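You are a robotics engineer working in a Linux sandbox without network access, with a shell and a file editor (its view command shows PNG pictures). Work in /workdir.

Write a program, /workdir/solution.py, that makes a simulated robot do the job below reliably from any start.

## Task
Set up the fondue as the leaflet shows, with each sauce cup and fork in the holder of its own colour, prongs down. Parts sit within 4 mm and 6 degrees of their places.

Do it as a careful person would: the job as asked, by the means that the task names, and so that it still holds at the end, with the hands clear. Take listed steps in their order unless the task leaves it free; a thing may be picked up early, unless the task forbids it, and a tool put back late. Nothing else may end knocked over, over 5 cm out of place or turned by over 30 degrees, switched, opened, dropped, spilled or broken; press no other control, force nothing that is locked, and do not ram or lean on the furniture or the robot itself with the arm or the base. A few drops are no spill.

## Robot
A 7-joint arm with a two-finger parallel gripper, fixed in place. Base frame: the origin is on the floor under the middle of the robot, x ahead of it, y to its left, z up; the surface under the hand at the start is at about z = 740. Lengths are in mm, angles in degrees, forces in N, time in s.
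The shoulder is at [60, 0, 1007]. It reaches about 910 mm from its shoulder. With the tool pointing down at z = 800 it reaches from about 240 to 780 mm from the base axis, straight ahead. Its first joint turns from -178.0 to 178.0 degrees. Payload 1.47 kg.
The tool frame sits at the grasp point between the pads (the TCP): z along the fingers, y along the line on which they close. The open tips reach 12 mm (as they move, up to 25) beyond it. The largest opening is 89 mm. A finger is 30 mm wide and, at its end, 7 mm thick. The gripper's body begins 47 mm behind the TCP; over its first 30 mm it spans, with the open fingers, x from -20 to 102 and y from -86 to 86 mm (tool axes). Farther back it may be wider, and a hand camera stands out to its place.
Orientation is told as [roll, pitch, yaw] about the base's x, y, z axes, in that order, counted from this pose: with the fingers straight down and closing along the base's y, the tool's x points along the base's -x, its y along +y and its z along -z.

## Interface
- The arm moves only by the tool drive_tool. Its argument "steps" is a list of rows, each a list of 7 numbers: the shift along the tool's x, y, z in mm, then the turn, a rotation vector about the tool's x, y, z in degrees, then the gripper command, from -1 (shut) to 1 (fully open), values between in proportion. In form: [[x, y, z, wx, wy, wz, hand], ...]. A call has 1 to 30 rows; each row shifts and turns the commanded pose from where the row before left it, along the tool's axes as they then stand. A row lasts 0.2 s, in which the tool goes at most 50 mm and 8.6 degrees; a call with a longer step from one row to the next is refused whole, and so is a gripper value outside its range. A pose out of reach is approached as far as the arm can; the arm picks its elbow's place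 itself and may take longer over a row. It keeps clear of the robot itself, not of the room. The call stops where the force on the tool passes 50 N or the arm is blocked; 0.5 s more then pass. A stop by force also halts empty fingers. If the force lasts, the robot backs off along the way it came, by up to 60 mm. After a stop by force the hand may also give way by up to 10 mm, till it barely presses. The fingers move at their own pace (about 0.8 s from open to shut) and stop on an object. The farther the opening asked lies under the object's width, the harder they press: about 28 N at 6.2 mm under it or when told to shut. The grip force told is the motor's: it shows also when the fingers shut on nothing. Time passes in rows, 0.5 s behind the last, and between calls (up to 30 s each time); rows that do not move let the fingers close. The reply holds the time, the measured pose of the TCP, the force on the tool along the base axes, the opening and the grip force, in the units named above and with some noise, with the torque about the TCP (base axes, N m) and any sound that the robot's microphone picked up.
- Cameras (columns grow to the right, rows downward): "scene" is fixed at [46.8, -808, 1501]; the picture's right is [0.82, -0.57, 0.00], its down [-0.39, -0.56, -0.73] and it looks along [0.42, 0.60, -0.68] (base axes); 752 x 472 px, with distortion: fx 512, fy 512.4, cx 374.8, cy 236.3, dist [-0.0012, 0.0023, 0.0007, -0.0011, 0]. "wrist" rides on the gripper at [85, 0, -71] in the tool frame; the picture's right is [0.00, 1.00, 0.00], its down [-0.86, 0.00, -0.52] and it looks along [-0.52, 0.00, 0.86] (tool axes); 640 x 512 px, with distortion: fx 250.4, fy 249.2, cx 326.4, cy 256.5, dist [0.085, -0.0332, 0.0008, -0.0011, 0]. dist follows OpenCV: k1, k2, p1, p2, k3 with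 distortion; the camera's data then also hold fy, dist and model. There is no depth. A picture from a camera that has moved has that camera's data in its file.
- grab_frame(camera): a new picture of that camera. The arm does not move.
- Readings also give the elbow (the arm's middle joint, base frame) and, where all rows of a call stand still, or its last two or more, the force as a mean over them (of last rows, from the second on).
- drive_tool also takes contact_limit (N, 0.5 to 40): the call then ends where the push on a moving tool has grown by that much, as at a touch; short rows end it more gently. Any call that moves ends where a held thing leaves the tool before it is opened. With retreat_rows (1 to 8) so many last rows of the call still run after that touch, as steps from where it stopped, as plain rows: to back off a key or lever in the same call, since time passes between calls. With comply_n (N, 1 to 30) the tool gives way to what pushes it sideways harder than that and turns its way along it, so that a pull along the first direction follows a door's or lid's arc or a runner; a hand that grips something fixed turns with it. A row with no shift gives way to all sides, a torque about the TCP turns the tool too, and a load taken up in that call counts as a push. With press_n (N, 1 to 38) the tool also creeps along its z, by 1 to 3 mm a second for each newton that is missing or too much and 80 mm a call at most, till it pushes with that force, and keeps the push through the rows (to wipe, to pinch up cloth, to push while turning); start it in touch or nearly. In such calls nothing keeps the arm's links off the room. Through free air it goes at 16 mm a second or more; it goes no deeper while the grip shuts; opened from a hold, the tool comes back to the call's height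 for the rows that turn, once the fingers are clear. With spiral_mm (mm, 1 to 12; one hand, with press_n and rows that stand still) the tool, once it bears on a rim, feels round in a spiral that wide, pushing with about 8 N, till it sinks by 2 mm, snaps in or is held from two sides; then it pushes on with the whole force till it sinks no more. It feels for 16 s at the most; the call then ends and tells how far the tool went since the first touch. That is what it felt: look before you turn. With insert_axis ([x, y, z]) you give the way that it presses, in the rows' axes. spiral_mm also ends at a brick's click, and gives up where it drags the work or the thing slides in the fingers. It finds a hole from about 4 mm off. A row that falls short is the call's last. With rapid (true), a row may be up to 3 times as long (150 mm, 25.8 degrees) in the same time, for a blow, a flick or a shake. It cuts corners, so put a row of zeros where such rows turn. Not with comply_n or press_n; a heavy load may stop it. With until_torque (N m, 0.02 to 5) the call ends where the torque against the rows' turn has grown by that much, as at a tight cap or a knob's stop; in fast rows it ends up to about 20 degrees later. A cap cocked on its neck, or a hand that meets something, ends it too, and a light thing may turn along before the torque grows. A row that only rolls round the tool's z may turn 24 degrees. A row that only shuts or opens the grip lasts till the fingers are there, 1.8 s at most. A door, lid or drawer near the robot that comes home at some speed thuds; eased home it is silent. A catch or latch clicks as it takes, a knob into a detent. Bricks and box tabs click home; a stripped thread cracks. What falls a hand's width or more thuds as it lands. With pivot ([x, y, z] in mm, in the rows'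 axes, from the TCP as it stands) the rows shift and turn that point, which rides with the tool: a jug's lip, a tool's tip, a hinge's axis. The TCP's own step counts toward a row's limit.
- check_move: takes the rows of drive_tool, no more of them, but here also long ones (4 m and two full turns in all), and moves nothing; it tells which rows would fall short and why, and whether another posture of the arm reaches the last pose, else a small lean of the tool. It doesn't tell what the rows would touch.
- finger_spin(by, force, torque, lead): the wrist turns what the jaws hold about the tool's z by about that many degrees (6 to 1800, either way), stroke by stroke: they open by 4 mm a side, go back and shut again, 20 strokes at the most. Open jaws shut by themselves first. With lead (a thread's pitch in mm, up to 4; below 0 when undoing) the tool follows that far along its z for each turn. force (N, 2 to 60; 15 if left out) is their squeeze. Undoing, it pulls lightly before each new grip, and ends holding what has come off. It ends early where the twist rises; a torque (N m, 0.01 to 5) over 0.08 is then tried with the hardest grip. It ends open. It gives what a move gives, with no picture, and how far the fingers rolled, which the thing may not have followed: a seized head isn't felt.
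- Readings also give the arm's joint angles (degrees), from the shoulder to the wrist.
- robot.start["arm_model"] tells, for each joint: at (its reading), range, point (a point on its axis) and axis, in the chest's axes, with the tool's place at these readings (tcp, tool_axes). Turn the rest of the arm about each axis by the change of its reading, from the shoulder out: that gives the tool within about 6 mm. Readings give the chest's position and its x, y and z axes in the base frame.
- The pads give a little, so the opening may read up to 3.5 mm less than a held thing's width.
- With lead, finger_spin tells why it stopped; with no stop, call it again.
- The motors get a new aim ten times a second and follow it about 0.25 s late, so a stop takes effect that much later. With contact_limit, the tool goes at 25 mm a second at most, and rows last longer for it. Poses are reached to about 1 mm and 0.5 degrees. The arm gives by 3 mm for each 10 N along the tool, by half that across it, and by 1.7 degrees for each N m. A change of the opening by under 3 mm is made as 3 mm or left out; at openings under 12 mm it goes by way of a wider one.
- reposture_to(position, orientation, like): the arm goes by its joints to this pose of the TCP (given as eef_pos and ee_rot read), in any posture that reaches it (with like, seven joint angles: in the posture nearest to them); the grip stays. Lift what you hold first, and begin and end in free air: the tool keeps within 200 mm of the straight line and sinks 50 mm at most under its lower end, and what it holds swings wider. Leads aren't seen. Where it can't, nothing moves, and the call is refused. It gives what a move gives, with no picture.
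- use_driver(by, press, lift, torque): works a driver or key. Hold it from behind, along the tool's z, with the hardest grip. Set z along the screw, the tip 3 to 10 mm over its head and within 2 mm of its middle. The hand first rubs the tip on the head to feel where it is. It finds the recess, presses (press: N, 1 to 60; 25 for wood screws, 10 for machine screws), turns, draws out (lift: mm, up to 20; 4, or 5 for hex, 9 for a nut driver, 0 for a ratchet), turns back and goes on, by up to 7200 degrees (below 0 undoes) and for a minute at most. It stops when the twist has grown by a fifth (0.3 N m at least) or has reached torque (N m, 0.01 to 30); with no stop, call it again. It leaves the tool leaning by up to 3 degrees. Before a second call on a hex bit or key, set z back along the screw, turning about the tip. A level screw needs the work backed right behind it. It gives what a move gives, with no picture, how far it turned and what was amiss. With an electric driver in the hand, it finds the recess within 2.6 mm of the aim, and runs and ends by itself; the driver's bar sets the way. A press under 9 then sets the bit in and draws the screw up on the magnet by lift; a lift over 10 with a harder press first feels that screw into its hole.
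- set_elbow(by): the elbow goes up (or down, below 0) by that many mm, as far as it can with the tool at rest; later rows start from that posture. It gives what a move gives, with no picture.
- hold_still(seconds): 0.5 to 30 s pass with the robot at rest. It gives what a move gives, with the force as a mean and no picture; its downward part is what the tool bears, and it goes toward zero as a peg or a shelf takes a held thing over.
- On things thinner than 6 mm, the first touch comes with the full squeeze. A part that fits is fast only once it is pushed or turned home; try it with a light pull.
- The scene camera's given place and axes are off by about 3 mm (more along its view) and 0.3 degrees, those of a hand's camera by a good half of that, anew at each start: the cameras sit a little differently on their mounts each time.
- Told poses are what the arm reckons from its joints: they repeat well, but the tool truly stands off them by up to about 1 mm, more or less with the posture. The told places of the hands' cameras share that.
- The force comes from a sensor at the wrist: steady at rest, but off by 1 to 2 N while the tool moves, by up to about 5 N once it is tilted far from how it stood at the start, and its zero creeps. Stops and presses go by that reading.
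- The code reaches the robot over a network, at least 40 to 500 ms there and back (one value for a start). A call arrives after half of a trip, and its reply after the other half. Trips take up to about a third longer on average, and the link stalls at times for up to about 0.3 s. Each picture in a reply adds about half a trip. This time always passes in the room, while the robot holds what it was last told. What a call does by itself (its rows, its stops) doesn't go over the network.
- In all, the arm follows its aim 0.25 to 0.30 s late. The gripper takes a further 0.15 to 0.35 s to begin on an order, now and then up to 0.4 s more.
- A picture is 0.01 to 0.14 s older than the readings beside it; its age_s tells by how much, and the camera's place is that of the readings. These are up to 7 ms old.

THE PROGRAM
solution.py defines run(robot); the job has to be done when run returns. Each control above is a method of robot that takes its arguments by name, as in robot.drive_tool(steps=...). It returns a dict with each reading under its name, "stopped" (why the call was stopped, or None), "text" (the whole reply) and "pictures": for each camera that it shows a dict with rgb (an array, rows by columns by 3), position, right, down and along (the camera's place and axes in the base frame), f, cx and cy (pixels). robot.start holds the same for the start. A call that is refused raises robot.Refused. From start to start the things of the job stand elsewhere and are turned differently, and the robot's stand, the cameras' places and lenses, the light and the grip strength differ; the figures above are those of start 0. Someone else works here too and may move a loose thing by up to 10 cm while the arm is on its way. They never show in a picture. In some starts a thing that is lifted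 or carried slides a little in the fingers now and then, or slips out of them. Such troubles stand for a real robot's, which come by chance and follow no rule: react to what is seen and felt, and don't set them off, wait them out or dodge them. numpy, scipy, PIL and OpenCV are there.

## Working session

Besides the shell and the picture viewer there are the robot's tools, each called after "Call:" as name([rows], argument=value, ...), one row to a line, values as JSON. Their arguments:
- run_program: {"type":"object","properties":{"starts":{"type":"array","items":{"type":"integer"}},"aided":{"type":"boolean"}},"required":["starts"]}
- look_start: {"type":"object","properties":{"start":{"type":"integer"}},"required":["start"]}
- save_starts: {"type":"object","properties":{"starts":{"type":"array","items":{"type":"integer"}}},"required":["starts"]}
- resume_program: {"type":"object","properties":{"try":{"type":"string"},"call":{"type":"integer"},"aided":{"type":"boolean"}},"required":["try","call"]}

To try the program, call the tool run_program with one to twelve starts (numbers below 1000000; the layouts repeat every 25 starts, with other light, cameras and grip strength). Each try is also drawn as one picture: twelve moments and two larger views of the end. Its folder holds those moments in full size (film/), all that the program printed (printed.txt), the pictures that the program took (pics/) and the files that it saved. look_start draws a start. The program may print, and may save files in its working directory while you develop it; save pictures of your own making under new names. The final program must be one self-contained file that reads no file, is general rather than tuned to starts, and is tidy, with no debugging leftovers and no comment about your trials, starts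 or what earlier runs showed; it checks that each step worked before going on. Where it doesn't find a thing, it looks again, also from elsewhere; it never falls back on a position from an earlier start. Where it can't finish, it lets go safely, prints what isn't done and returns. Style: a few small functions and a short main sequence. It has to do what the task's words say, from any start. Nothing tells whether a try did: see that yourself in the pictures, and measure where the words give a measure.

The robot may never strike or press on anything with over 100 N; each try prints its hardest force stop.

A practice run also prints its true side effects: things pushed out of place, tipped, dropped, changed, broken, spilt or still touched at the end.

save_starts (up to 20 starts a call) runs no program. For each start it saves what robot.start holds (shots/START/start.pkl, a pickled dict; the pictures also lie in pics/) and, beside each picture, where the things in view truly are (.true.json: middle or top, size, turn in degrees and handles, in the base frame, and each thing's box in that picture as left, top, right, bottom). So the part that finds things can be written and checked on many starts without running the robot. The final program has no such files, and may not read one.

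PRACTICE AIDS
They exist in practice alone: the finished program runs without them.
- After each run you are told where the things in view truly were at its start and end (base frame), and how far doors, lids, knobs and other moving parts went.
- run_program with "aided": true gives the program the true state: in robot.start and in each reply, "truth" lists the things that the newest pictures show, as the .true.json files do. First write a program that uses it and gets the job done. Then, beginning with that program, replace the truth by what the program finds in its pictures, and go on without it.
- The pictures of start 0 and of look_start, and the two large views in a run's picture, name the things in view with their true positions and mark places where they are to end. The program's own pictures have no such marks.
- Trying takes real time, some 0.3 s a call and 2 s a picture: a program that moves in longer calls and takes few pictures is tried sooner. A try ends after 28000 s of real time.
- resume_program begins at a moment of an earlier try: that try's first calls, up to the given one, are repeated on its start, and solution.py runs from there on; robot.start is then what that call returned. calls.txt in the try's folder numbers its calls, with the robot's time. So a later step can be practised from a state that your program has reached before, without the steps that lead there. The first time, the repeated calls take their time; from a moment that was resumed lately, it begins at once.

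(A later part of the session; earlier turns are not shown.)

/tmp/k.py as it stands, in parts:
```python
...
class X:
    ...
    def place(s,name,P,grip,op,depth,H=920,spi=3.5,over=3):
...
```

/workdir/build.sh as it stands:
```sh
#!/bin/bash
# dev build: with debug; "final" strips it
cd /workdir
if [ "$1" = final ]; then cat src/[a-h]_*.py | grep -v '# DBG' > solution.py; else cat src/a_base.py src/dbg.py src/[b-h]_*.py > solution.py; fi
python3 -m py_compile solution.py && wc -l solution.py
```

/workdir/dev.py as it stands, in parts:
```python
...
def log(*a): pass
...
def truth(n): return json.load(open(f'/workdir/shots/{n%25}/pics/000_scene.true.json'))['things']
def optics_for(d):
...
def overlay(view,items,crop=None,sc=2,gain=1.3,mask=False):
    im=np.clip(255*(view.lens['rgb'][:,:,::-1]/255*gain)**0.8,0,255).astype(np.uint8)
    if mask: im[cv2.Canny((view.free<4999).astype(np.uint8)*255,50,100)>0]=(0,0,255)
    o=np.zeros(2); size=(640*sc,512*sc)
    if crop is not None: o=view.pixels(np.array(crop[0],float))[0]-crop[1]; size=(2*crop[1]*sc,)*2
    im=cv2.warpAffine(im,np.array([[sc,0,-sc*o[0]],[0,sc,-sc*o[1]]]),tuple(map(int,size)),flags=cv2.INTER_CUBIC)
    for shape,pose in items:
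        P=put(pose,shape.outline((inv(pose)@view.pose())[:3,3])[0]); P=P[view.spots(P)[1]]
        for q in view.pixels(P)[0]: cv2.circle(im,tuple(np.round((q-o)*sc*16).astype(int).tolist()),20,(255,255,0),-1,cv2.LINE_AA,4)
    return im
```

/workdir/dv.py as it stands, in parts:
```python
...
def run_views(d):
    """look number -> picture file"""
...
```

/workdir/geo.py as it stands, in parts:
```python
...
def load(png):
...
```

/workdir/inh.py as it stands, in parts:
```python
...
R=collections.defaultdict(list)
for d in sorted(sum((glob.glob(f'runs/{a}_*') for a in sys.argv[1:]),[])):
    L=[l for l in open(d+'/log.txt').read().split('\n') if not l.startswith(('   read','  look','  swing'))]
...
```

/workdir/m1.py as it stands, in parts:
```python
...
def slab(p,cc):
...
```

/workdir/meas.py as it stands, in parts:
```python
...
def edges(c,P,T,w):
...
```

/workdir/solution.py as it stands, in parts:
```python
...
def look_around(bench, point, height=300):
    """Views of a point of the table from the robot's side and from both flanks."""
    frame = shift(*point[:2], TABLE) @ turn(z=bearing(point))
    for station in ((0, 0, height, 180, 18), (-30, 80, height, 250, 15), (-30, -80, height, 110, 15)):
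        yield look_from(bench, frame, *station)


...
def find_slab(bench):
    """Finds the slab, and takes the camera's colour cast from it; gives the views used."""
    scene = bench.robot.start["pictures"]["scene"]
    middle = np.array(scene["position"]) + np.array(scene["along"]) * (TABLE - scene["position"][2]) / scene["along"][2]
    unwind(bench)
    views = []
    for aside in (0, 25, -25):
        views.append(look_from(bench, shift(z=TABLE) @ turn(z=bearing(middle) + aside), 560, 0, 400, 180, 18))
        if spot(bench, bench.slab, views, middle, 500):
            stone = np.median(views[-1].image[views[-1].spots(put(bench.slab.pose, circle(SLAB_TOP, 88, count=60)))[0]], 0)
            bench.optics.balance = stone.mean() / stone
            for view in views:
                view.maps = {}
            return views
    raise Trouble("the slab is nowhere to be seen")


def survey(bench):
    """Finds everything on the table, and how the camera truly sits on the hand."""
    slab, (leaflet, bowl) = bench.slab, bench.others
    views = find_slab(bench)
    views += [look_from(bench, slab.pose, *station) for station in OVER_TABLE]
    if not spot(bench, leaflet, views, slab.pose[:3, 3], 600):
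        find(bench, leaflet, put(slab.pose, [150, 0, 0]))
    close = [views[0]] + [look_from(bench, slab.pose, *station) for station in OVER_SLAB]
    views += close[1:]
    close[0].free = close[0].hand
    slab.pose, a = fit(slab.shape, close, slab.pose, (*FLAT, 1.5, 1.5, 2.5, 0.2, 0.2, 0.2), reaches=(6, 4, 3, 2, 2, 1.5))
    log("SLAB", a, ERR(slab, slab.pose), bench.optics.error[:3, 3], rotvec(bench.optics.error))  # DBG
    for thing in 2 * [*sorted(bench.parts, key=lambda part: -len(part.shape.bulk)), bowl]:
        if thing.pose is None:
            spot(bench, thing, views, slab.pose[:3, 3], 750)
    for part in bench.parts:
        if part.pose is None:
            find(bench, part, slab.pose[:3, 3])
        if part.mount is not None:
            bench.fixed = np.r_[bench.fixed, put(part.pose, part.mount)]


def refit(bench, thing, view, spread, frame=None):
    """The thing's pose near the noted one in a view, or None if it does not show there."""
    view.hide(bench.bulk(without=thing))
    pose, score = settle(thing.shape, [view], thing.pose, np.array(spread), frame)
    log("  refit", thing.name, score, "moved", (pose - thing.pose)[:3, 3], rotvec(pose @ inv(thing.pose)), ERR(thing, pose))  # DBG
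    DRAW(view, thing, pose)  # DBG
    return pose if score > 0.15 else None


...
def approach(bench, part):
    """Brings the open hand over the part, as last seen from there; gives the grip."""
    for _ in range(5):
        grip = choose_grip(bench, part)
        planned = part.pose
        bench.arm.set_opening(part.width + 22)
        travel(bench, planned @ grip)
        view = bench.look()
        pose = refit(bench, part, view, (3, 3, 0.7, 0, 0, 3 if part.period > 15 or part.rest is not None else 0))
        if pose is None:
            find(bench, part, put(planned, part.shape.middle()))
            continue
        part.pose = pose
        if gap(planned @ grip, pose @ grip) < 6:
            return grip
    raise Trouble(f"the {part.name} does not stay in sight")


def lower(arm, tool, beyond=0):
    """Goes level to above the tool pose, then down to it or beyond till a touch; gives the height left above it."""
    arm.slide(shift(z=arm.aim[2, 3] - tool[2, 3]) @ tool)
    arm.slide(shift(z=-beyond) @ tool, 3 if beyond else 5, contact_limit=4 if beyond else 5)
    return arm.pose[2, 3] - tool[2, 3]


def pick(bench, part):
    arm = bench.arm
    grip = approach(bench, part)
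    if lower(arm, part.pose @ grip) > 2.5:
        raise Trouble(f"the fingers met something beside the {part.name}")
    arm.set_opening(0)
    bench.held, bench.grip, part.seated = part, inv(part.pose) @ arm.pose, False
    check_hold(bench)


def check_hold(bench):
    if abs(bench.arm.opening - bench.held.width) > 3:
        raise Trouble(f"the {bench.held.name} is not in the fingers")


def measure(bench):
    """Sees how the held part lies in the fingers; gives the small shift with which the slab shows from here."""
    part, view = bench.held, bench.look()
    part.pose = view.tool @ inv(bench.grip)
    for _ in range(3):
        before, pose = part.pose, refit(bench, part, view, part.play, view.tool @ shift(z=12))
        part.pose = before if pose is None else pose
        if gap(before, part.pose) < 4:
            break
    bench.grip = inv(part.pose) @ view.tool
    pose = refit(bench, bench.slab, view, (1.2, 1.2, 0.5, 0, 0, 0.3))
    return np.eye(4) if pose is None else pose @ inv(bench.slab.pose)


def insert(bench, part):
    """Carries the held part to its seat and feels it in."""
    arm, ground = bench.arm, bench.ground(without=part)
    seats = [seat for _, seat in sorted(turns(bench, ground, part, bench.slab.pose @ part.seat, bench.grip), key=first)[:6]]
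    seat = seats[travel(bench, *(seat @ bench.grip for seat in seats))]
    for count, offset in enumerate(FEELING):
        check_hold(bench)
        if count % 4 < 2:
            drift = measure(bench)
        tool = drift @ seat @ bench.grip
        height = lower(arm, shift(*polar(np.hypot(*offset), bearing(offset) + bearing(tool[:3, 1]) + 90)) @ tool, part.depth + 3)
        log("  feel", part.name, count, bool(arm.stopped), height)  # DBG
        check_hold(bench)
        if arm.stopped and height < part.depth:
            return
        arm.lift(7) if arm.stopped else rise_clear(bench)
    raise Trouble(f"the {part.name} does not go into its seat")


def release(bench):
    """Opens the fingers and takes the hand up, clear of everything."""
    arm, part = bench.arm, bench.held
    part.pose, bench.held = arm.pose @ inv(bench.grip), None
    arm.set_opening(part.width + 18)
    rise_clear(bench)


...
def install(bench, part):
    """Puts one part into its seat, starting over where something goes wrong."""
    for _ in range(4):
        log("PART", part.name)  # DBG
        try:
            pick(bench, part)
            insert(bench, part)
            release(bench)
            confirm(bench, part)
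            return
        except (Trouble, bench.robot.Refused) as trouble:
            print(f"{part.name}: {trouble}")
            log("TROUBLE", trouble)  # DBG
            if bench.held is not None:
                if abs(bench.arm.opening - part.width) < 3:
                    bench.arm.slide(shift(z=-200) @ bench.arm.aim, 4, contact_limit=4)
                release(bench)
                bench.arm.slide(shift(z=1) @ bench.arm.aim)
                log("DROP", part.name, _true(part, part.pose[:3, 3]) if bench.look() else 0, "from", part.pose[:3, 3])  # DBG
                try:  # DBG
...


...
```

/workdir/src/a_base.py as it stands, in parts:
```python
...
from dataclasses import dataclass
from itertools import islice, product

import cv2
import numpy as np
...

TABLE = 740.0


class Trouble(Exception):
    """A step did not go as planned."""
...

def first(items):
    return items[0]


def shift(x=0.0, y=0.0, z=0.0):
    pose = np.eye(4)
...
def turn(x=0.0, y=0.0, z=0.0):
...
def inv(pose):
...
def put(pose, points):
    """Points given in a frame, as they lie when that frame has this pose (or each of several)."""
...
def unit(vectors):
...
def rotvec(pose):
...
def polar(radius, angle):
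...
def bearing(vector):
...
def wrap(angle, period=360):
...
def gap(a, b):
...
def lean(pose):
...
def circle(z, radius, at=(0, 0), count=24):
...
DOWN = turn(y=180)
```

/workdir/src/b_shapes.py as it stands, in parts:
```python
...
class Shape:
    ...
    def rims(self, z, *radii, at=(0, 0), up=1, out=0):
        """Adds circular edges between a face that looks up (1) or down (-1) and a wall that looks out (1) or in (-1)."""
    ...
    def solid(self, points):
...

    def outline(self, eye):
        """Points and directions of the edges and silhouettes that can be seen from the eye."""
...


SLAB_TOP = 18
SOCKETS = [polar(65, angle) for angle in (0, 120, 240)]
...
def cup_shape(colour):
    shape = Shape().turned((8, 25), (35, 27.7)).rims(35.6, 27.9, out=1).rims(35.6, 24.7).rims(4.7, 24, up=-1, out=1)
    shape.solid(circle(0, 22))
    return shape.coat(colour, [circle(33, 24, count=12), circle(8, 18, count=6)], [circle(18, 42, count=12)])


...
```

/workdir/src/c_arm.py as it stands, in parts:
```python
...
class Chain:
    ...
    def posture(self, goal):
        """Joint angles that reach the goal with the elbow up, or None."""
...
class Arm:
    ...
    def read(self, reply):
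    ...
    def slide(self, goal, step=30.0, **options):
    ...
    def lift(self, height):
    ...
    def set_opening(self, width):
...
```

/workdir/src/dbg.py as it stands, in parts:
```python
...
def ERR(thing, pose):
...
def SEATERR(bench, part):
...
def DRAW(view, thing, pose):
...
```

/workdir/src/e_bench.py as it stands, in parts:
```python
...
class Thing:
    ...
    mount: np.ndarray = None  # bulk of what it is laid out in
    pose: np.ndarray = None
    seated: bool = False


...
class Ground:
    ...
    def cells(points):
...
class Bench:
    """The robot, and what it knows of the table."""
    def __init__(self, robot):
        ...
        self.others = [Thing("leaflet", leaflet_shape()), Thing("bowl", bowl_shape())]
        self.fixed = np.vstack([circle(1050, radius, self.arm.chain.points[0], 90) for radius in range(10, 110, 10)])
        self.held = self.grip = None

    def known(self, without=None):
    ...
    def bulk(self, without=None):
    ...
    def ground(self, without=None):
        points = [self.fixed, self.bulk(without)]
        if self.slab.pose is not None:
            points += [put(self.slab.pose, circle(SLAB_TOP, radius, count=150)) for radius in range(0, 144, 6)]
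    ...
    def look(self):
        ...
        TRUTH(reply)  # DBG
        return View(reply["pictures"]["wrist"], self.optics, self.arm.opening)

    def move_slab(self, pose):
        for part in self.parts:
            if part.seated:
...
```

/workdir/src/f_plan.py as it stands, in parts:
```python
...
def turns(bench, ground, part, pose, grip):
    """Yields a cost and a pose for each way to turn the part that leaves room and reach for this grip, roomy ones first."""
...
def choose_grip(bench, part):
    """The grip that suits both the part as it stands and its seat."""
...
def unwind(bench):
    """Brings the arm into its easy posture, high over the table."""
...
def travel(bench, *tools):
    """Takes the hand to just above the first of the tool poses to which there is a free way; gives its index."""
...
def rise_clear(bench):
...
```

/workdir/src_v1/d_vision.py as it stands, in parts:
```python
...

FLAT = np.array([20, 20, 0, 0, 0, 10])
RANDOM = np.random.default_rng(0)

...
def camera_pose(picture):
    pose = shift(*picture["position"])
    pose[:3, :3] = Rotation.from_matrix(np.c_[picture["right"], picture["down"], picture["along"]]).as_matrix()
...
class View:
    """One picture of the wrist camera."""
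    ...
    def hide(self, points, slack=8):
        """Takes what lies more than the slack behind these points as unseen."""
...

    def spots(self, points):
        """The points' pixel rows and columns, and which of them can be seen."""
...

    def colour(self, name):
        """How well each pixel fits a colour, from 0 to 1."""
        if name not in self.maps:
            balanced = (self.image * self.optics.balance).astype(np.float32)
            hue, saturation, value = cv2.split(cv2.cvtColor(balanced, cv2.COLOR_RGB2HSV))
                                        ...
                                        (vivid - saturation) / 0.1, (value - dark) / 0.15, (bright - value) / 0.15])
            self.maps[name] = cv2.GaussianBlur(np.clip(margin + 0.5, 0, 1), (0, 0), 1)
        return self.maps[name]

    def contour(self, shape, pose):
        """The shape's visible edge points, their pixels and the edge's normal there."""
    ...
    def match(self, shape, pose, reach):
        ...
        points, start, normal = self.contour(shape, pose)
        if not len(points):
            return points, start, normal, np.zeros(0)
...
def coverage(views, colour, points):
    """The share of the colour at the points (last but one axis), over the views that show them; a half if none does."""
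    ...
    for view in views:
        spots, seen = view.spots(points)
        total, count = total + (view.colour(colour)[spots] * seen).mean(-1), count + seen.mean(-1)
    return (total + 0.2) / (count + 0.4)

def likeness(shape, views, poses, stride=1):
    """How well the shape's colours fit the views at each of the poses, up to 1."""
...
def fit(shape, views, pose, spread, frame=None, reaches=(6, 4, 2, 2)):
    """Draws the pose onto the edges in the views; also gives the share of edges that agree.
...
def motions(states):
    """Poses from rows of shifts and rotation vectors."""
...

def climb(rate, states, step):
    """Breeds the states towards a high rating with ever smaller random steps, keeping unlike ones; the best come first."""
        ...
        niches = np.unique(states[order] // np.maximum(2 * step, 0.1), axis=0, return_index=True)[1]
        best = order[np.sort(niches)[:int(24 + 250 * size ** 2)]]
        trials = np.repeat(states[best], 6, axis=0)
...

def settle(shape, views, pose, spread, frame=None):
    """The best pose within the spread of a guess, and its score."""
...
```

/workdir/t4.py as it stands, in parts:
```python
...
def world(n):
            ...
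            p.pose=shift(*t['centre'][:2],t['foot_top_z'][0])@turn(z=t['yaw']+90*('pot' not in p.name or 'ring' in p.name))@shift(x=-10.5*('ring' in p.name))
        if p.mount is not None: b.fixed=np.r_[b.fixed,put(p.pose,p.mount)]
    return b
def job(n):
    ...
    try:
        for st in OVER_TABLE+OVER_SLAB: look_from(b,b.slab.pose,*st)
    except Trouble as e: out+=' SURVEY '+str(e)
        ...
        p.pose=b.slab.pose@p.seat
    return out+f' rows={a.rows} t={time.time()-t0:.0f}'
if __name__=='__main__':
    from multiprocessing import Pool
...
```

View /workdir/v/a.png

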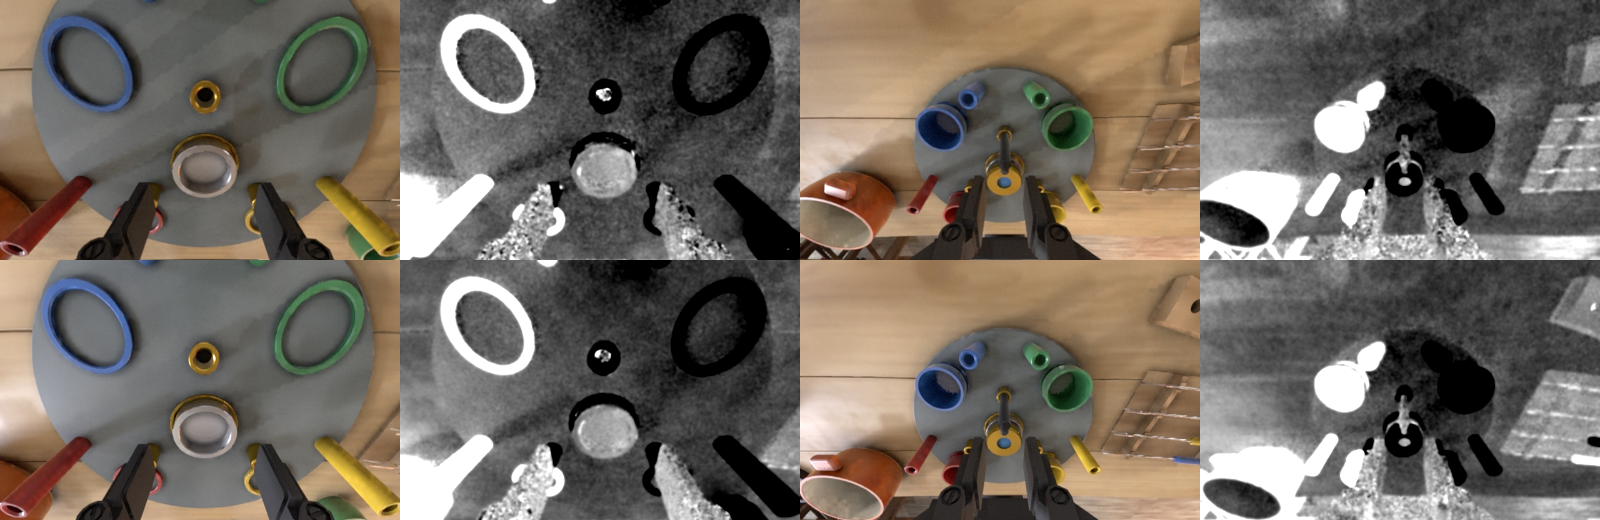

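```bash
cd /workdir && python3 - <<'EOF'
p='/workdir/src/b_shapes.py'; s=open(p).read()
a=s.index('    def outline'); b=s.index('SLAB_TOP = ')
s=s[:a]+'''    def outline(self, eyes):
        """For each eye: points and directions of the edges and silhouettes, and which of them face it."""
        sight = unit(eyes[:, None] - self.edges[:, :3])
        facing = np.maximum(*(np.einsum("ijk,jk->ij", sight, face) for face in np.hsplit(self.edges[:, 6:], 2))) > 0.06
        x, y, z, radius, slope, side = self.walls.T
        ahead, aside, height = eyes[:, :1] - x, eyes[:, 1:2] - y, eyes[:, 2:] - z
        cosine = (radius + slope * height) / np.hypot(ahead, aside)
        angle = np.arctan2(aside, ahead) + side * np.arccos(np.clip(cosine, -1, 1))
        c, s = np.cos(angle), np.sin(angle)
        walls = np.stack(np.broadcast_arrays(x + radius * c, y + radius * s, z, slope * c, slope * s, 1), -1)
        lines = np.concatenate([np.tile(self.edges[:, :6], (len(eyes), 1, 1)), walls], 1)
        return lines[..., :3], lines[..., 3:], np.c_[facing, abs(cosine) < 0.9]


'''+s[b:]
s=s.replace('''    shape.solid(circle(0, 22))
''','''    shape.rims(0.3, 22, up=-1, out=-1).solid(circle(0, 22))
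''')
open(p,'w').write(s)

p='/workdir/src/d_vision.py'; s=open(p).read()
s=s.replace('''            self.maps[name] = cv2.GaussianBlur(np.clip(margin + 0.5, 0, 1), (0, 0), 1)
''','''            share = np.clip(margin + 0.5, 0, 1)
            if name in ("steel", "iron"):  # metal is a little less green than stone
                red, green, blue = cv2.split(cv2.GaussianBlur(balanced, (0, 0), 1.2))
                share *= np.interp((red + blue - 2 * green) / (green + 5), (0.02, 0.06), (0.45, 1))
            self.maps[name] = cv2.GaussianBlur(share, (0, 0), 1)
''')
a=s.index('    def contour'); b=s.index('        if not len(points):')
s=s[:a]+'''    def contour(self, shape, poses):
        """At each pose: the shape's edge points, their pixels, the edges' directions as complex numbers, and which show."""
        points, along, facing = shape.outline((inv(poses) @ self.pose())[:, :3, 3])
        pixels, depth = self.pixels(put(poses, points))
        direction = (self.pixels(put(poses, points + 0.1 * along))[0] - pixels) @ [1, 1j]
        return points, pixels, direction / (abs(direction) + 1e-9), facing & self.shows(pixels, depth)

    def alignment(self, shape, poses):
        """How well the picture's edges run along the shape's at each of the poses."""
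        if "edges" not in self.maps:
            slope = ((cv2.Sobel(self.image, -1, 1, 0) + 1j * cv2.Sobel(self.image, -1, 0, 1)) ** 2).sum(2)
            slope /= abs(slope) + 1200
            self.maps["edges"] = cv2.GaussianBlur(slope.real, (0, 0), 1.5) - 1j * cv2.GaussianBlur(slope.imag, (0, 0), 1.5)
        _, pixels, direction, seen = self.contour(shape, poses)
        return -((self.maps["edges"][self.cells(pixels)] * direction ** 2).real * seen).sum(1) / (seen.sum(1) + 15)

    def match(self, shape, pose, reach):
        """For the shape's visible edge points: the nearest edge within reach pixels, its normal and its strength."""
        *found, seen = self.contour(shape, pose[None])
        points, start, direction = (values[seen] for values in found)
        normal = np.c_[-direction.imag, direction.real]
'''+s[b:]
a=s.index('    def spots'); b=s.index('    def colour')
s=s[:a]+'''    def cells(self, pixels):
        return tuple(np.moveaxis(np.clip(pixels[..., ::-1] + 0.5, 0, np.array(self.free.shape) - 1).astype(int), -1, 0))

    def shows(self, pixels, depth):
        return (depth > 20) & (depth < self.free[self.cells(pixels)])

'''+s[b:]
s=s.replace('''        spots, seen = view.spots(points)
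        total, count = total + (view.colour(colour)[spots] * seen).mean(-1), count + seen.mean(-1)
''','''        pixels, depth = view.pixels(points)
        seen = view.shows(pixels, depth)
        total, count = total + (view.colour(colour)[view.cells(pixels)] * seen).mean(-1), count + seen.mean(-1)
''')
a=s.index('def settle')
s=s[:a]+'''def rating(shape, views, poses):
    return np.mean([view.alignment(shape, poses) for view in views], 0) + 0.3 * likeness(shape, views, poses)


def scored(shape, views, pose, spread, *options):
    """The fitted pose, and how well its edges and colours agree with the views."""
    pose, agreement = fit(shape, views, pose, spread, *options)
    return pose, agreement * likeness(shape, views, pose)


def settle(shape, views, pose, spread, frame=None):
    """The best pose within the spread of a guess, and its score."""
    frame = shift(*put(pose, shape.middle())) if frame is None else frame

    def poses(states):
        return frame @ motions(states * spread) @ inv(frame) @ pose

    states = RANDOM.normal(0, 1, (600, 6)) * RANDOM.uniform(0, 1.5, (600, 1))
    states = climb(lambda trials: rating(shape, views, poses(trials)) - 0.01 * (trials ** 2).sum(1), states, 0.5, 100)
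    return scored(shape, views, poses(states[:1])[0], np.minimum(spread, 2), frame, (3, 2, 2))


def best_of(shape, views, poses, spread, taken):
    """Fits the first few poses that lie apart from each other and from the taken points; gives the best and its score."""
    def middles(poses):
        return put(poses, shape.middle()[None])

    def free(poses):
        return (np.linalg.norm(middles(poses) - taken, axis=2) > 11).all(1)

    found, poses = [(poses[0], 0)], poses[free(poses)]
    while len(found) < 12 and len(poses):
        found.append(scored(shape, views, poses[0], spread))
        apart = np.linalg.norm(middles(poses) - middles(poses[:1]), axis=2)[:, 0] > 3 * len(found)
        poses = poses[apart | (poses[:, :3, 2] @ poses[0, :3, 2] < 0.9)]
    found.append(settle(shape, views, max(found, key=last)[0], spread / 2))
    return max(((pose, score * free(pose[None])[0]) for pose, score in found), key=last)


def search_level(shape, views, rest, middle, reach):
    """Likely poses of a shape that rests as given within reach of a point, the best first."""
    rest = shift(*-put(rest, shape.coats[0][1].mean(0))[:2]) @ rest
    states = RANDOM.uniform(-1, 1, (int(reach ** 2 / 7), 6)) * [reach, reach, 0, 0, 0, 180] + [*middle[:2], 0, 0, 0, 0]
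    states = states[(np.hypot(*(states[:, :2] - middle[:2]).T) < reach) & (abs(np.hypot(*states[:, :2].T) - 570) < 380)]
    states = states[np.argsort(-likeness(shape, views, motions(states) @ rest, 4))[:3000]]
    states = climb(lambda trials: likeness(shape, views, motions(trials) @ rest), states, np.array([10, 10, 0, 0, 0, 30]))
    return motions(np.stack([states, states + [0, 0, 0, 0, 0, 180]], 1).reshape(-1, 6)) @ rest


def search_fallen(shape, views, middle, reach):
    """Likely poses of a shape that lies anyhow within reach of a point, the best first."""
    colour, inside, _ = shape.coats[0]
    pivot, count = shift(*-inside.mean(0)), 20000
    spots = RANDOM.uniform([-1, -1, 0], 1, (15 * count, 3)) ** [1, 1, 3] * [reach, reach, 220] + [*middle[:2], TABLE + 3]
    spots = spots[np.argsort(-coverage(views, colour, spots[:, None]))[:2000]]
    spins = Rotation.from_quat(RANDOM.normal(size=(count, 4)))
    places = RANDOM.choice(spots, count) - spins.apply(put(pivot, RANDOM.choice(inside, count)))
    states = np.c_[places, spins.as_rotvec(degrees=True)]

    def sunk(trials):
        return np.maximum(TABLE - 2 - put(motions(trials) @ pivot, shape.bulk[::7])[..., 2].min(1), 0) / 50

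    step = np.array([6, 6, 6, 15, 15, 15])
    states = climb(lambda trials: likeness(shape, views, motions(trials) @ pivot) - sunk(trials), states, 2 * step)
    states = np.r_[states, turned_over(states)]
    return motions(climb(lambda trials: rating(shape, views, motions(trials) @ pivot) - sunk(trials), states, step)) @ pivot


def turned_over(states):
    spins = Rotation.from_rotvec(states[:, 3:], degrees=True) * Rotation.from_rotvec([np.pi, 0, 0])
    return np.c_[states[:, :3], spins.as_rotvec(degrees=True)]
'''
s=s.replace("def climb(rate, states, step):","def climb(rate, states, step, breadth=250):").replace("int(24 + 250 * size ** 2)","int(breadth * (0.1 + size ** 2))")
s=s.replace("FLAT = np.array([20, 20, 0, 0, 0, 10])\n","FLAT, FREE = np.array([20, 20, 0, 0, 0, 10]), np.array([8, 8, 8, 10, 10, 10])\n")
open(p,'w').write(s)
p='/workdir/src/a_base.py'; s=open(p).read()
s=s.replace('''def first(items):
    return items[0]


''','').replace("from itertools import islice, product\n","from itertools import islice, product\nfrom operator import itemgetter\n").replace("TABLE = 740.0\n","TABLE = 740.0\nfirst, last = itemgetter(0), itemgetter(-1)\n")
open(p,'w').write(s)
p='/workdir/dev.py'; s=open(p).read()
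s=s.replace("P=put(pose,shape.outline((inv(pose)@view.pose())[:3,3])[0]); P=P[view.spots(P)[1]]\n        for q in view.pixels(P)[0]:","_,Q,_,seen=view.contour(shape,pose[None])\n        for q in Q[seen]:")
open(p,'w').write(s)
EOF
cat > src/g_job.py <<'EOF'


# ---------------------------------------------------------------- finding things

SURE, LIKELY = 0.2, 0.08
# Camera stations: place in the slab's frame, heading and tilt of the hand.
OVER_SLAB = [(10, 70, 270, 270, 15), (70, 0, 270, 180, 15), (10, -70, 270, 90, 15)]
OVER_TABLE = [(40, 200, 370, 110, 15), (80, 330, 370, 200, 15), (20, -260, 370, 250, 15), (70, -350, 370, 170, 15)]
OVER_RIM = [(0, 480, 400, 250, 10), (180, 280, 400, 190, 30), (-40, 100, 420, 100, 10), (-40, -100, 420, 260, 10),
            (180, -280, 400, 170, 30), (0, -480, 400, 110, 10)]


def look_from(bench, frame, x, y, z, heading, tilt):
    """A view from a station given in a frame, or from as near to it as the arm gets."""
    tool = frame @ shift(x, y, z) @ turn(z=heading) @ turn(y=tilt) @ DOWN @ shift(*-bench.optics.place[:3, 3])
    inward = np.sign(500 - np.hypot(*tool[:2, 3])) * np.array(polar(1, bearing(tool[:3, 3])))
    tools = (shift(*inward * distance) @ tool for distance in range(0, 400, 25))
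    travel(bench, *islice((tool for tool in tools if bench.arm.chain.posture(tool) is not None), 5))
    return bench.look()


def look_around(bench, point):
    """Views of a point of the table from the robot's side and from both flanks."""
    frame = shift(*point[:2], TABLE) @ turn(z=bearing(point))
    return [look_from(bench, frame, *station) for station in ((-20, 80, 310, 250, 15), (30, 0, 310, 180, 18), (-20, -80, 310, 110, 15))]


def spot(bench, thing, views, middle, reach, fallen=False):
    """Searches the views for the thing as it is laid out, or also as it may have fallen; tells whether it was found."""
    taken = np.array([[0, 0, 0], *(put(other.pose, other.shape.middle()) for other in bench.known(without=thing))])
    for view in views:
        view.hide(bench.bulk(without=thing), -6)
    shape, rest = thing.shape, shift(z=TABLE) @ (np.eye(4) if thing.rest is None else thing.rest)
    level, score = best_of(shape, views, search_level(shape, views, rest, middle, reach), FLAT, taken)
    found = [(level, 1.15 * score)]
    if fallen:
        found += [best_of(shape, views, search_fallen(shape, views, middle, reach), FREE, taken)]
        found += [settle(shape, views, thing.pose, FREE / 3)] if thing.pose is not None else []
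    pose, score = max(found, key=last)
    log("  spot", thing.name, len(views), reach, [round(float(f[1]), 2) for f in found], ERR(thing, pose))  # DBG
    DRAW(views[-1], thing, pose)  # DBG
    if score > SURE:
        thing.pose = pose
        if pose is level and thing.mount is not None:
            thing.berth = put(pose, thing.mount)
    return score > SURE


def find(bench, part, middle):
    """Looks for the part near a point, and then all over the table."""
    bench.arm.set_opening(89)
    views = look_around(bench, middle)
    if spot(bench, part, views, middle, 170, fallen=True):
        return
    for stations in (OVER_TABLE, OVER_RIM):
        views += [look_from(bench, bench.slab.pose, *station) for station in stations]
        if spot(bench, part, views, bench.slab.pose[:3, 3], 700, fallen=True):
            middle = put(part.pose, part.shape.middle())
            if spot(bench, part, look_around(bench, middle), middle, 120, fallen=True):
                return
    raise Trouble(f"the {part.name} is nowhere to be seen")


def find_slab(bench):
    """Finds the slab; gives the views used."""
    scene = bench.robot.start["pictures"]["scene"]
    middle = np.array(scene["position"]) + np.array(scene["along"]) * (TABLE - scene["position"][2]) / scene["along"][2]
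    views = []
    for aside in (0, 25, -25):
        views.append(look_from(bench, shift(z=TABLE) @ turn(z=bearing(middle) + aside), 560, 0, 400, 180, 18))
        if spot(bench, bench.slab, views, middle, 500):
            return views
    raise Trouble("the slab is nowhere to be seen")


def balance_colours(bench, views):
    """Takes the camera's colour cast from the grey stone of the slab."""
    bare = put(bench.slab.pose, np.r_[circle(SLAB_TOP, 88, count=60), circle(SLAB_TOP, 46, count=30)])
    stone = np.median(np.vstack([view.image[view.cells(view.pixels(bare)[0])] for view in views]), 0)
    bench.optics.balance = stone.mean() / stone


def survey(bench):
    """Finds everything on the table, and how the camera truly sits on the hand."""
    slab, (leaflet, bowl) = bench.slab, bench.others
    unwind(bench)
    views = find_slab(bench)
    balance_colours(bench, views[-1:])
    views += [look_from(bench, slab.pose, *station) for station in OVER_TABLE]
    if not spot(bench, leaflet, views, slab.pose[:3, 3], 600):
        views += [look_from(bench, slab.pose, *station) for station in OVER_RIM]
        spot(bench, leaflet, views, slab.pose[:3, 3], 600)
    close = [views[0]] + [look_from(bench, slab.pose, *station) for station in OVER_SLAB]
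    views += close[1:]
    close[0].free = close[0].hand
    slab.pose = fit(slab.shape, close, slab.pose, (*FLAT, 1.5, 1.5, 2.5, 0.2, 0.2, 0.2), reaches=(6, 4, 3, 2, 2, 1.5))[0]
    log("SLAB", ERR(slab, slab.pose), bench.optics.error[:3, 3], rotvec(bench.optics.error))  # DBG
    balance_colours(bench, close[1:])
    for stations in ([], [], OVER_RIM, []):
        missing = [part for part in bench.parts if part.pose is None]
        views += [look_from(bench, slab.pose, *station) for station in stations if missing]
        for thing in sorted(missing, key=lambda part: -len(part.shape.bulk)) + [bowl] * (bowl.pose is None):
            spot(bench, thing, views, slab.pose[:3, 3], 750)
    for part in bench.parts:
        if part.pose is None:
            find(bench, part, slab.pose[:3, 3])


def refit(bench, thing, view, spread, frame=None):
    """The thing's pose near the noted one in a view, or None if it does not show there."""
    view.hide(bench.bulk(without=thing))
    pose, score = settle(thing.shape, [view], thing.pose, np.array(spread), frame)
    log("  refit", thing.name, score, "moved", (pose - thing.pose)[:3, 3], rotvec(pose @ inv(thing.pose)), ERR(thing, pose))  # DBG
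    DRAW(view, thing, pose)  # DBG
    return pose if score > LIKELY else None


# ---------------------------------------------------------------- the steps

FEELING = [(0, 0), *((1.7, angle) for angle in (0, 180, 60, 240, 120, 300)),
           *((3.4, angle) for angle in (0, 180, 45, 225, 135, 315, 90, 270)), (5.5, 0), (5.5, 180)]


def approach(bench, part):
    """Brings the open hand over the part, as last seen from there; gives the grip."""
    for _ in range(5):
        grip = choose_grip(bench, part)
        planned = part.pose
        bench.arm.set_opening(part.width + 22)
        travel(bench, planned @ grip)
        pose = refit(bench, part, bench.look(), (3, 3, 0.7, 0, 0, 3 if part.period > 15 or lean(planned) > 20 else 0))
        if pose is None:
            find(bench, part, put(planned, part.shape.middle()))
            continue
        part.pose = pose
        if gap(planned @ grip, pose @ grip) < 6:
            return grip
    raise Trouble(f"the {part.name} does not stay in sight")


def lower(arm, tool, beyond=0):
    """Goes level to above the tool pose, then down to it or beyond till a touch; gives the height left above it."""
    arm.slide(shift(z=arm.aim[2, 3] - tool[2, 3]) @ tool)
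    arm.slide(shift(z=-beyond) @ tool, 3 if beyond else 5, contact_limit=4 if beyond else 5)
    return arm.pose[2, 3] - tool[2, 3]


def pick(bench, part):
    arm = bench.arm
    grip = approach(bench, part)
    if lower(arm, part.pose @ grip) > 3:
        raise Trouble(f"the fingers met something beside the {part.name}")
    arm.set_opening(0)
    bench.held, bench.grip = part, inv(part.pose) @ arm.pose
    check_hold(bench)


def holding(bench):
    return bench.held is not None and abs(bench.arm.opening - bench.held.width) < 3


def check_hold(bench):
    if not holding(bench):
        raise Trouble(f"the {bench.held.name} is not in the fingers")


def measure(bench):
    """Sees how the held part lies in the fingers; gives the small shift with which the slab shows from here."""
    part, view = bench.held, bench.look()
    part.pose = view.tool @ inv(bench.grip)
    for _ in range(3):
        before, pose = part.pose, refit(bench, part, view, part.play, view.tool @ shift(z=12))
        part.pose = before if pose is None else pose
        if gap(before, part.pose) < 4:
            break
    bench.grip = inv(part.pose) @ view.tool
    pose = refit(bench, bench.slab, view, (1.2, 1.2, 0.5, 0, 0, 0.3))
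    return np.eye(4) if pose is None else pose @ inv(bench.slab.pose)


def insert(bench, part):
    """Carries the held part to its seat and feels it in."""
    arm, ground = bench.arm, bench.ground(without=part)
    seats = [seat for _, seat in sorted(turns(bench, ground, part, bench.slab.pose @ part.seat, bench.grip), key=first)[:6]]
    seat = seats[travel(bench, *(seat @ bench.grip for seat in seats))]
    for count, (distance, angle) in enumerate(FEELING):
        check_hold(bench)
        if count % 4 < 2:
            drift = measure(bench)
        tool = drift @ seat @ bench.grip
        height = lower(arm, shift(*polar(distance, angle + bearing(tool[:3, 1]) + 90)) @ tool, part.depth + 3)
        log("  feel", part.name, count, bool(arm.stopped), height)  # DBG
        check_hold(bench)
        if not arm.stopped:
            rise_clear(bench)
        elif height < part.depth:
            return
        else:
            arm.lift(7)
    raise Trouble(f"the {part.name} does not go into its seat")


def release(bench):
    """Opens the fingers and takes the hand up, clear of everything."""
    arm, part = bench.arm, bench.held
    part.pose, bench.held = arm.pose @ inv(bench.grip), None
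    arm.set_opening(part.width + 18)
    rise_clear(bench)


def at_seat(bench, part):
    error = inv(bench.slab.pose @ part.seat) @ part.pose
    spin = wrap(bearing(error[:3, 0]), part.period) * (part.period > 15)
    return np.hypot(*error[:2, 3]) < 3.5 and abs(error[2, 3]) < part.depth + 1 and max(lean(error), abs(spin)) < 5.5


def confirm(bench, part):
    """Whether the part shows in its seat, from where the hand is or else from three sides."""
    pose = refit(bench, part, bench.look(), (1.2, 1.2, 1, 1.5, 1.5, 1))
    part.pose = part.pose if pose is None else pose
    log("  confirm", part.name, (inv(bench.slab.pose @ part.seat) @ part.pose)[:3, 3], lean(part.pose), "TRUE", SEATERR(bench, part))  # DBG
    if pose is None or not at_seat(bench, part):
        log("NOTE doubt", part.name)  # DBG
        find(bench, part, put(part.pose, part.shape.middle()))
    return at_seat(bench, part)


def let_go(bench):
    """Sets down what is still in the fingers, and takes the hand up."""
    if holding(bench):
        bench.arm.slide(shift(z=-200) @ bench.arm.aim, 4, contact_limit=4)
    if bench.held is not None:
        release(bench)
    rise_clear(bench)


def install(bench, part):
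    """Puts one part into its seat, starting over where something goes wrong."""
    for _ in range(6):
        log("PART", part.name)  # DBG
        try:
            pick(bench, part)
            insert(bench, part)
            release(bench)
        except (Trouble, bench.robot.Refused) as trouble:
            print(f"{part.name}: {trouble}")
            log("TROUBLE", trouble)  # DBG
            let_go(bench)
            find(bench, part, put(part.pose, part.shape.middle()))
            part.seated = at_seat(bench, part)
        else:
            part.seated = confirm(bench, part)
        if part.seated:
            return
    raise Trouble(f"the {part.name} could not be set in its place")


def run(robot):
    bench = Bench(robot)
    try:
        survey(bench)
        for part in bench.parts:
            install(bench, part)
    except (Trouble, robot.Refused) as trouble:
        print(f"Stopped: {trouble}.")
        let_go(bench)
    bench.arm.lift(80)
    bench.look()  # DBG
    for part in bench.parts: log("END", part.name, SEATERR(bench, part))  # DBG
    left = [part.name for part in bench.parts if not part.seated]
    print("Not done: " + ", ".join(left) if left else "The fondue is set up.")
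EOF
python3 - <<'EOF'
p='/workdir/src/e_bench.py'; s=open(p).read()
s=s.replace('''    pose: np.ndarray = None
    seated''','''    berth: np.ndarray = None  # the same, where it was found
    pose: np.ndarray = None
    seated''')
s=s.replace("        points = [self.fixed, self.bulk(without)]\n","        points = [self.base, self.bulk(without), *(part.berth for part in self.parts if part.berth is not None)]\n").replace("self.fixed = ","self.base = ")
s=s[:s.index("\n    def move_slab")]
open(p,'w').write(s)
p='/workdir/src/d_vision.py'; s=open(p).read()
s=s.replace('''        if name not in self.maps:
''','''        key = name, *self.optics.balance
        if key not in self.maps:
''').replace("self.maps[name] = cv2","self.maps[key] = cv2").replace("return self.maps[name]","return self.maps[key]")
open(p,'w').write(s)
EOF
sed -i 's/b.fixed=np.r_\[b.fixed,put(p.pose,p.mount)\]/p.berth=put(p.pose,p.mount)/' t4.py
cat > t1.py <<'EOF'
# offline survey on stored pictures
from dv import *
def job(d):
    n=int(d.split('start')[1]); T=truth(n); out=[]
    class R: start=pickle.load(open(f'shots/{n%25}/start.pkl','rb')); Refused=KeyError
    b=Bench(R); b.optics=optics_for(d); fs=iter(run_views(d)[1:9])
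    def lf(*a): return View(load(next(fs)),b.optics,88.8)
    G=survey.__globals__; G['look_from']=lf; G['unwind']=lambda b:None
    def lg(*a):
        if a[0]=='  spot': out.append(f'{a[1][:3]} {a[4][0]:.2f}')
    G['log']=lg; t0=time.time()
    try: survey(b)
    except (StopIteration,RuntimeError): out.append('MISSING')
    for p in b.parts:
        if p.pose is not None:
            e=[abs(np.hypot(*(put(p.pose,p.shape.middle())[:2]-t['centre'][:2]))-10.5*('ring' in p.name)) for t in T if p.name in t['name']]
            if e and min(e)>2.5: out.append(f'!{p.name} {min(e):.0f}')
    return f'{n} '+' '.join(out)+f' t={time.time()-t0:.0f}'
if __name__=='__main__':
    from multiprocessing import Pool
    cv2.setNumThreads(0)
    for r in Pool(2).imap(job,[d[5:] for a in sys.argv[1:] for d in sorted(glob.glob(f'runs/{a}_*'))]): print(r,flush=True)
EOF
export OMP_NUM_THREADS=1; python3 t1.py 014 020 021
```

```text
200 sla 0.48 lea 0.70 fon 0.54 spl 0.66 pot 0.44 fue 0.66 blu 0.68 yel 0.75 red 0.67 gre 0.67 yel 0.45 blu 0.58 red 0.41 gre 0.45 bur 0.63 iro 0.51 iro 0.49 iro 0.46 bur 0.64 bow 0.28 t=21
201 sla 0.47 lea 0.73 fon 0.41 spl 0.61 pot 0.55 fue 0.67 blu 0.71 yel 0.77 red 0.67 gre 0.66 yel 0.55 blu 0.49 red 0.49 gre 0.45 bur 0.53 iro 0.53 iro 0.51 iro 0.47 bur 0.60 bow 0.35 t=20
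202 sla 0.41 lea 0.50 fon 0.40 spl 0.65 pot 0.50 fue 0.61 blu 0.71 yel 0.74 red 0.65 gre 0.66 yel 0.39 blu 0.52 red 0.46 gre 0.44 bur 0.59 iro 0.55 iro 0.54 iro 0.51 bur 0.65 bow 0.31 !yellow sauce cup 3 !blue sauce cup 3 !iron leg 3 t=21
203 sla 0.46 lea 0.58 fon 0.39 spl 0.62 pot 0.55 fue 0.60 blu 0.72 yel 0.73 red 0.70 gre 0.68 yel 0.48 blu 0.57 red 0.52 gre 0.48 bur 0.70 iro 0.59 iro 0.54 iro 0.50 bur 0.64 bow 0.41 !yellow fondue fork 3 t=21
204 sla 0.52 lea 0.62 fon 0.59 spl 0.75 pot 0.51 fue 0.55 blu 0.72 yel 0.75 red 0.64 gre 0.70 yel 0.54 blu 0.63 red 0.47 gre 0.50 bur 0.64 iro 0.58 iro 0.49 iro 0.48 bur 0.71 bow 0.38 !blue fondue fork 3 !yellow fondue fork 3 t=20
205 sla 0.47 lea 0.56 fon 0.33 spl 0.68 pot 0.47 fue 0.56 blu 0.64 yel 0.64 red 0.56 gre 0.54 yel 0.45 blu 0.41 red 0.40 gre 0.36 bur 0.62 iro 0.51 iro 0.51 iro 0.50 bur 0.61 bow 0.23 t=20
206 sla 0.43 lea 0.78 fon 0.59 spl 0.67 pot 0.70 fue 0.77 blu 0.65 yel 0.66 red 0.62 gre 0.59 yel 0.42 blu 0.53 red 0.38 gre 0.38 bur 0.72 iro 0.49 iro 0.47 iro 0.45 bur 0.65 bow 0.31 t=21
207 sla 0.40 lea 0.80 fon 0.55 spl 0.68 pot 0.57 fue 0.64 blu 0.65 yel 0.67 red 0.61 gre 0.59 yel 0.46 blu 0.49 red 0.38 gre 0.40 bur 0.67 iro 0.55 iro 0.55 iro 0.53 bur 0.70 bow 0.22 !blue fondue fork 3 !yellow fondue fork 3 t=21
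208 sla 0.44 lea 0.67 fon 0.56 spl 0.69 pot 0.66 fue 0.54 blu 0.74 yel 0.66 red 0.68 gre 0.68 yel 0.44 blu 0.51 red 0.44 gre 0.50 bur 0.57 iro 0.62 iro 0.61 iro 0.54 bur 0.62 bow 0.32 t=22
209 sla 0.40 lea 0.55 fon 0.50 spl 0.68 pot 0.56 fue 0.67 blu 0.66 yel 0.64 red 0.61 gre 0.62 yel 0.40 blu 0.52 red 0.45 gre 0.42 bur 0.67 iro 0.54 iro 0.54 iro 0.52 bur 0.59 bow 0.28 !blue fondue fork 3 !yellow fondue fork 3 t=21
```

```bash
cd /workdir && sed -i 's/^SURE, LIKELY = 0.2, 0.08/SURE, LIKELY = 0.24, 0.08/' src/g_job.py && ./build.sh
```

```text
1187 solution.py
```

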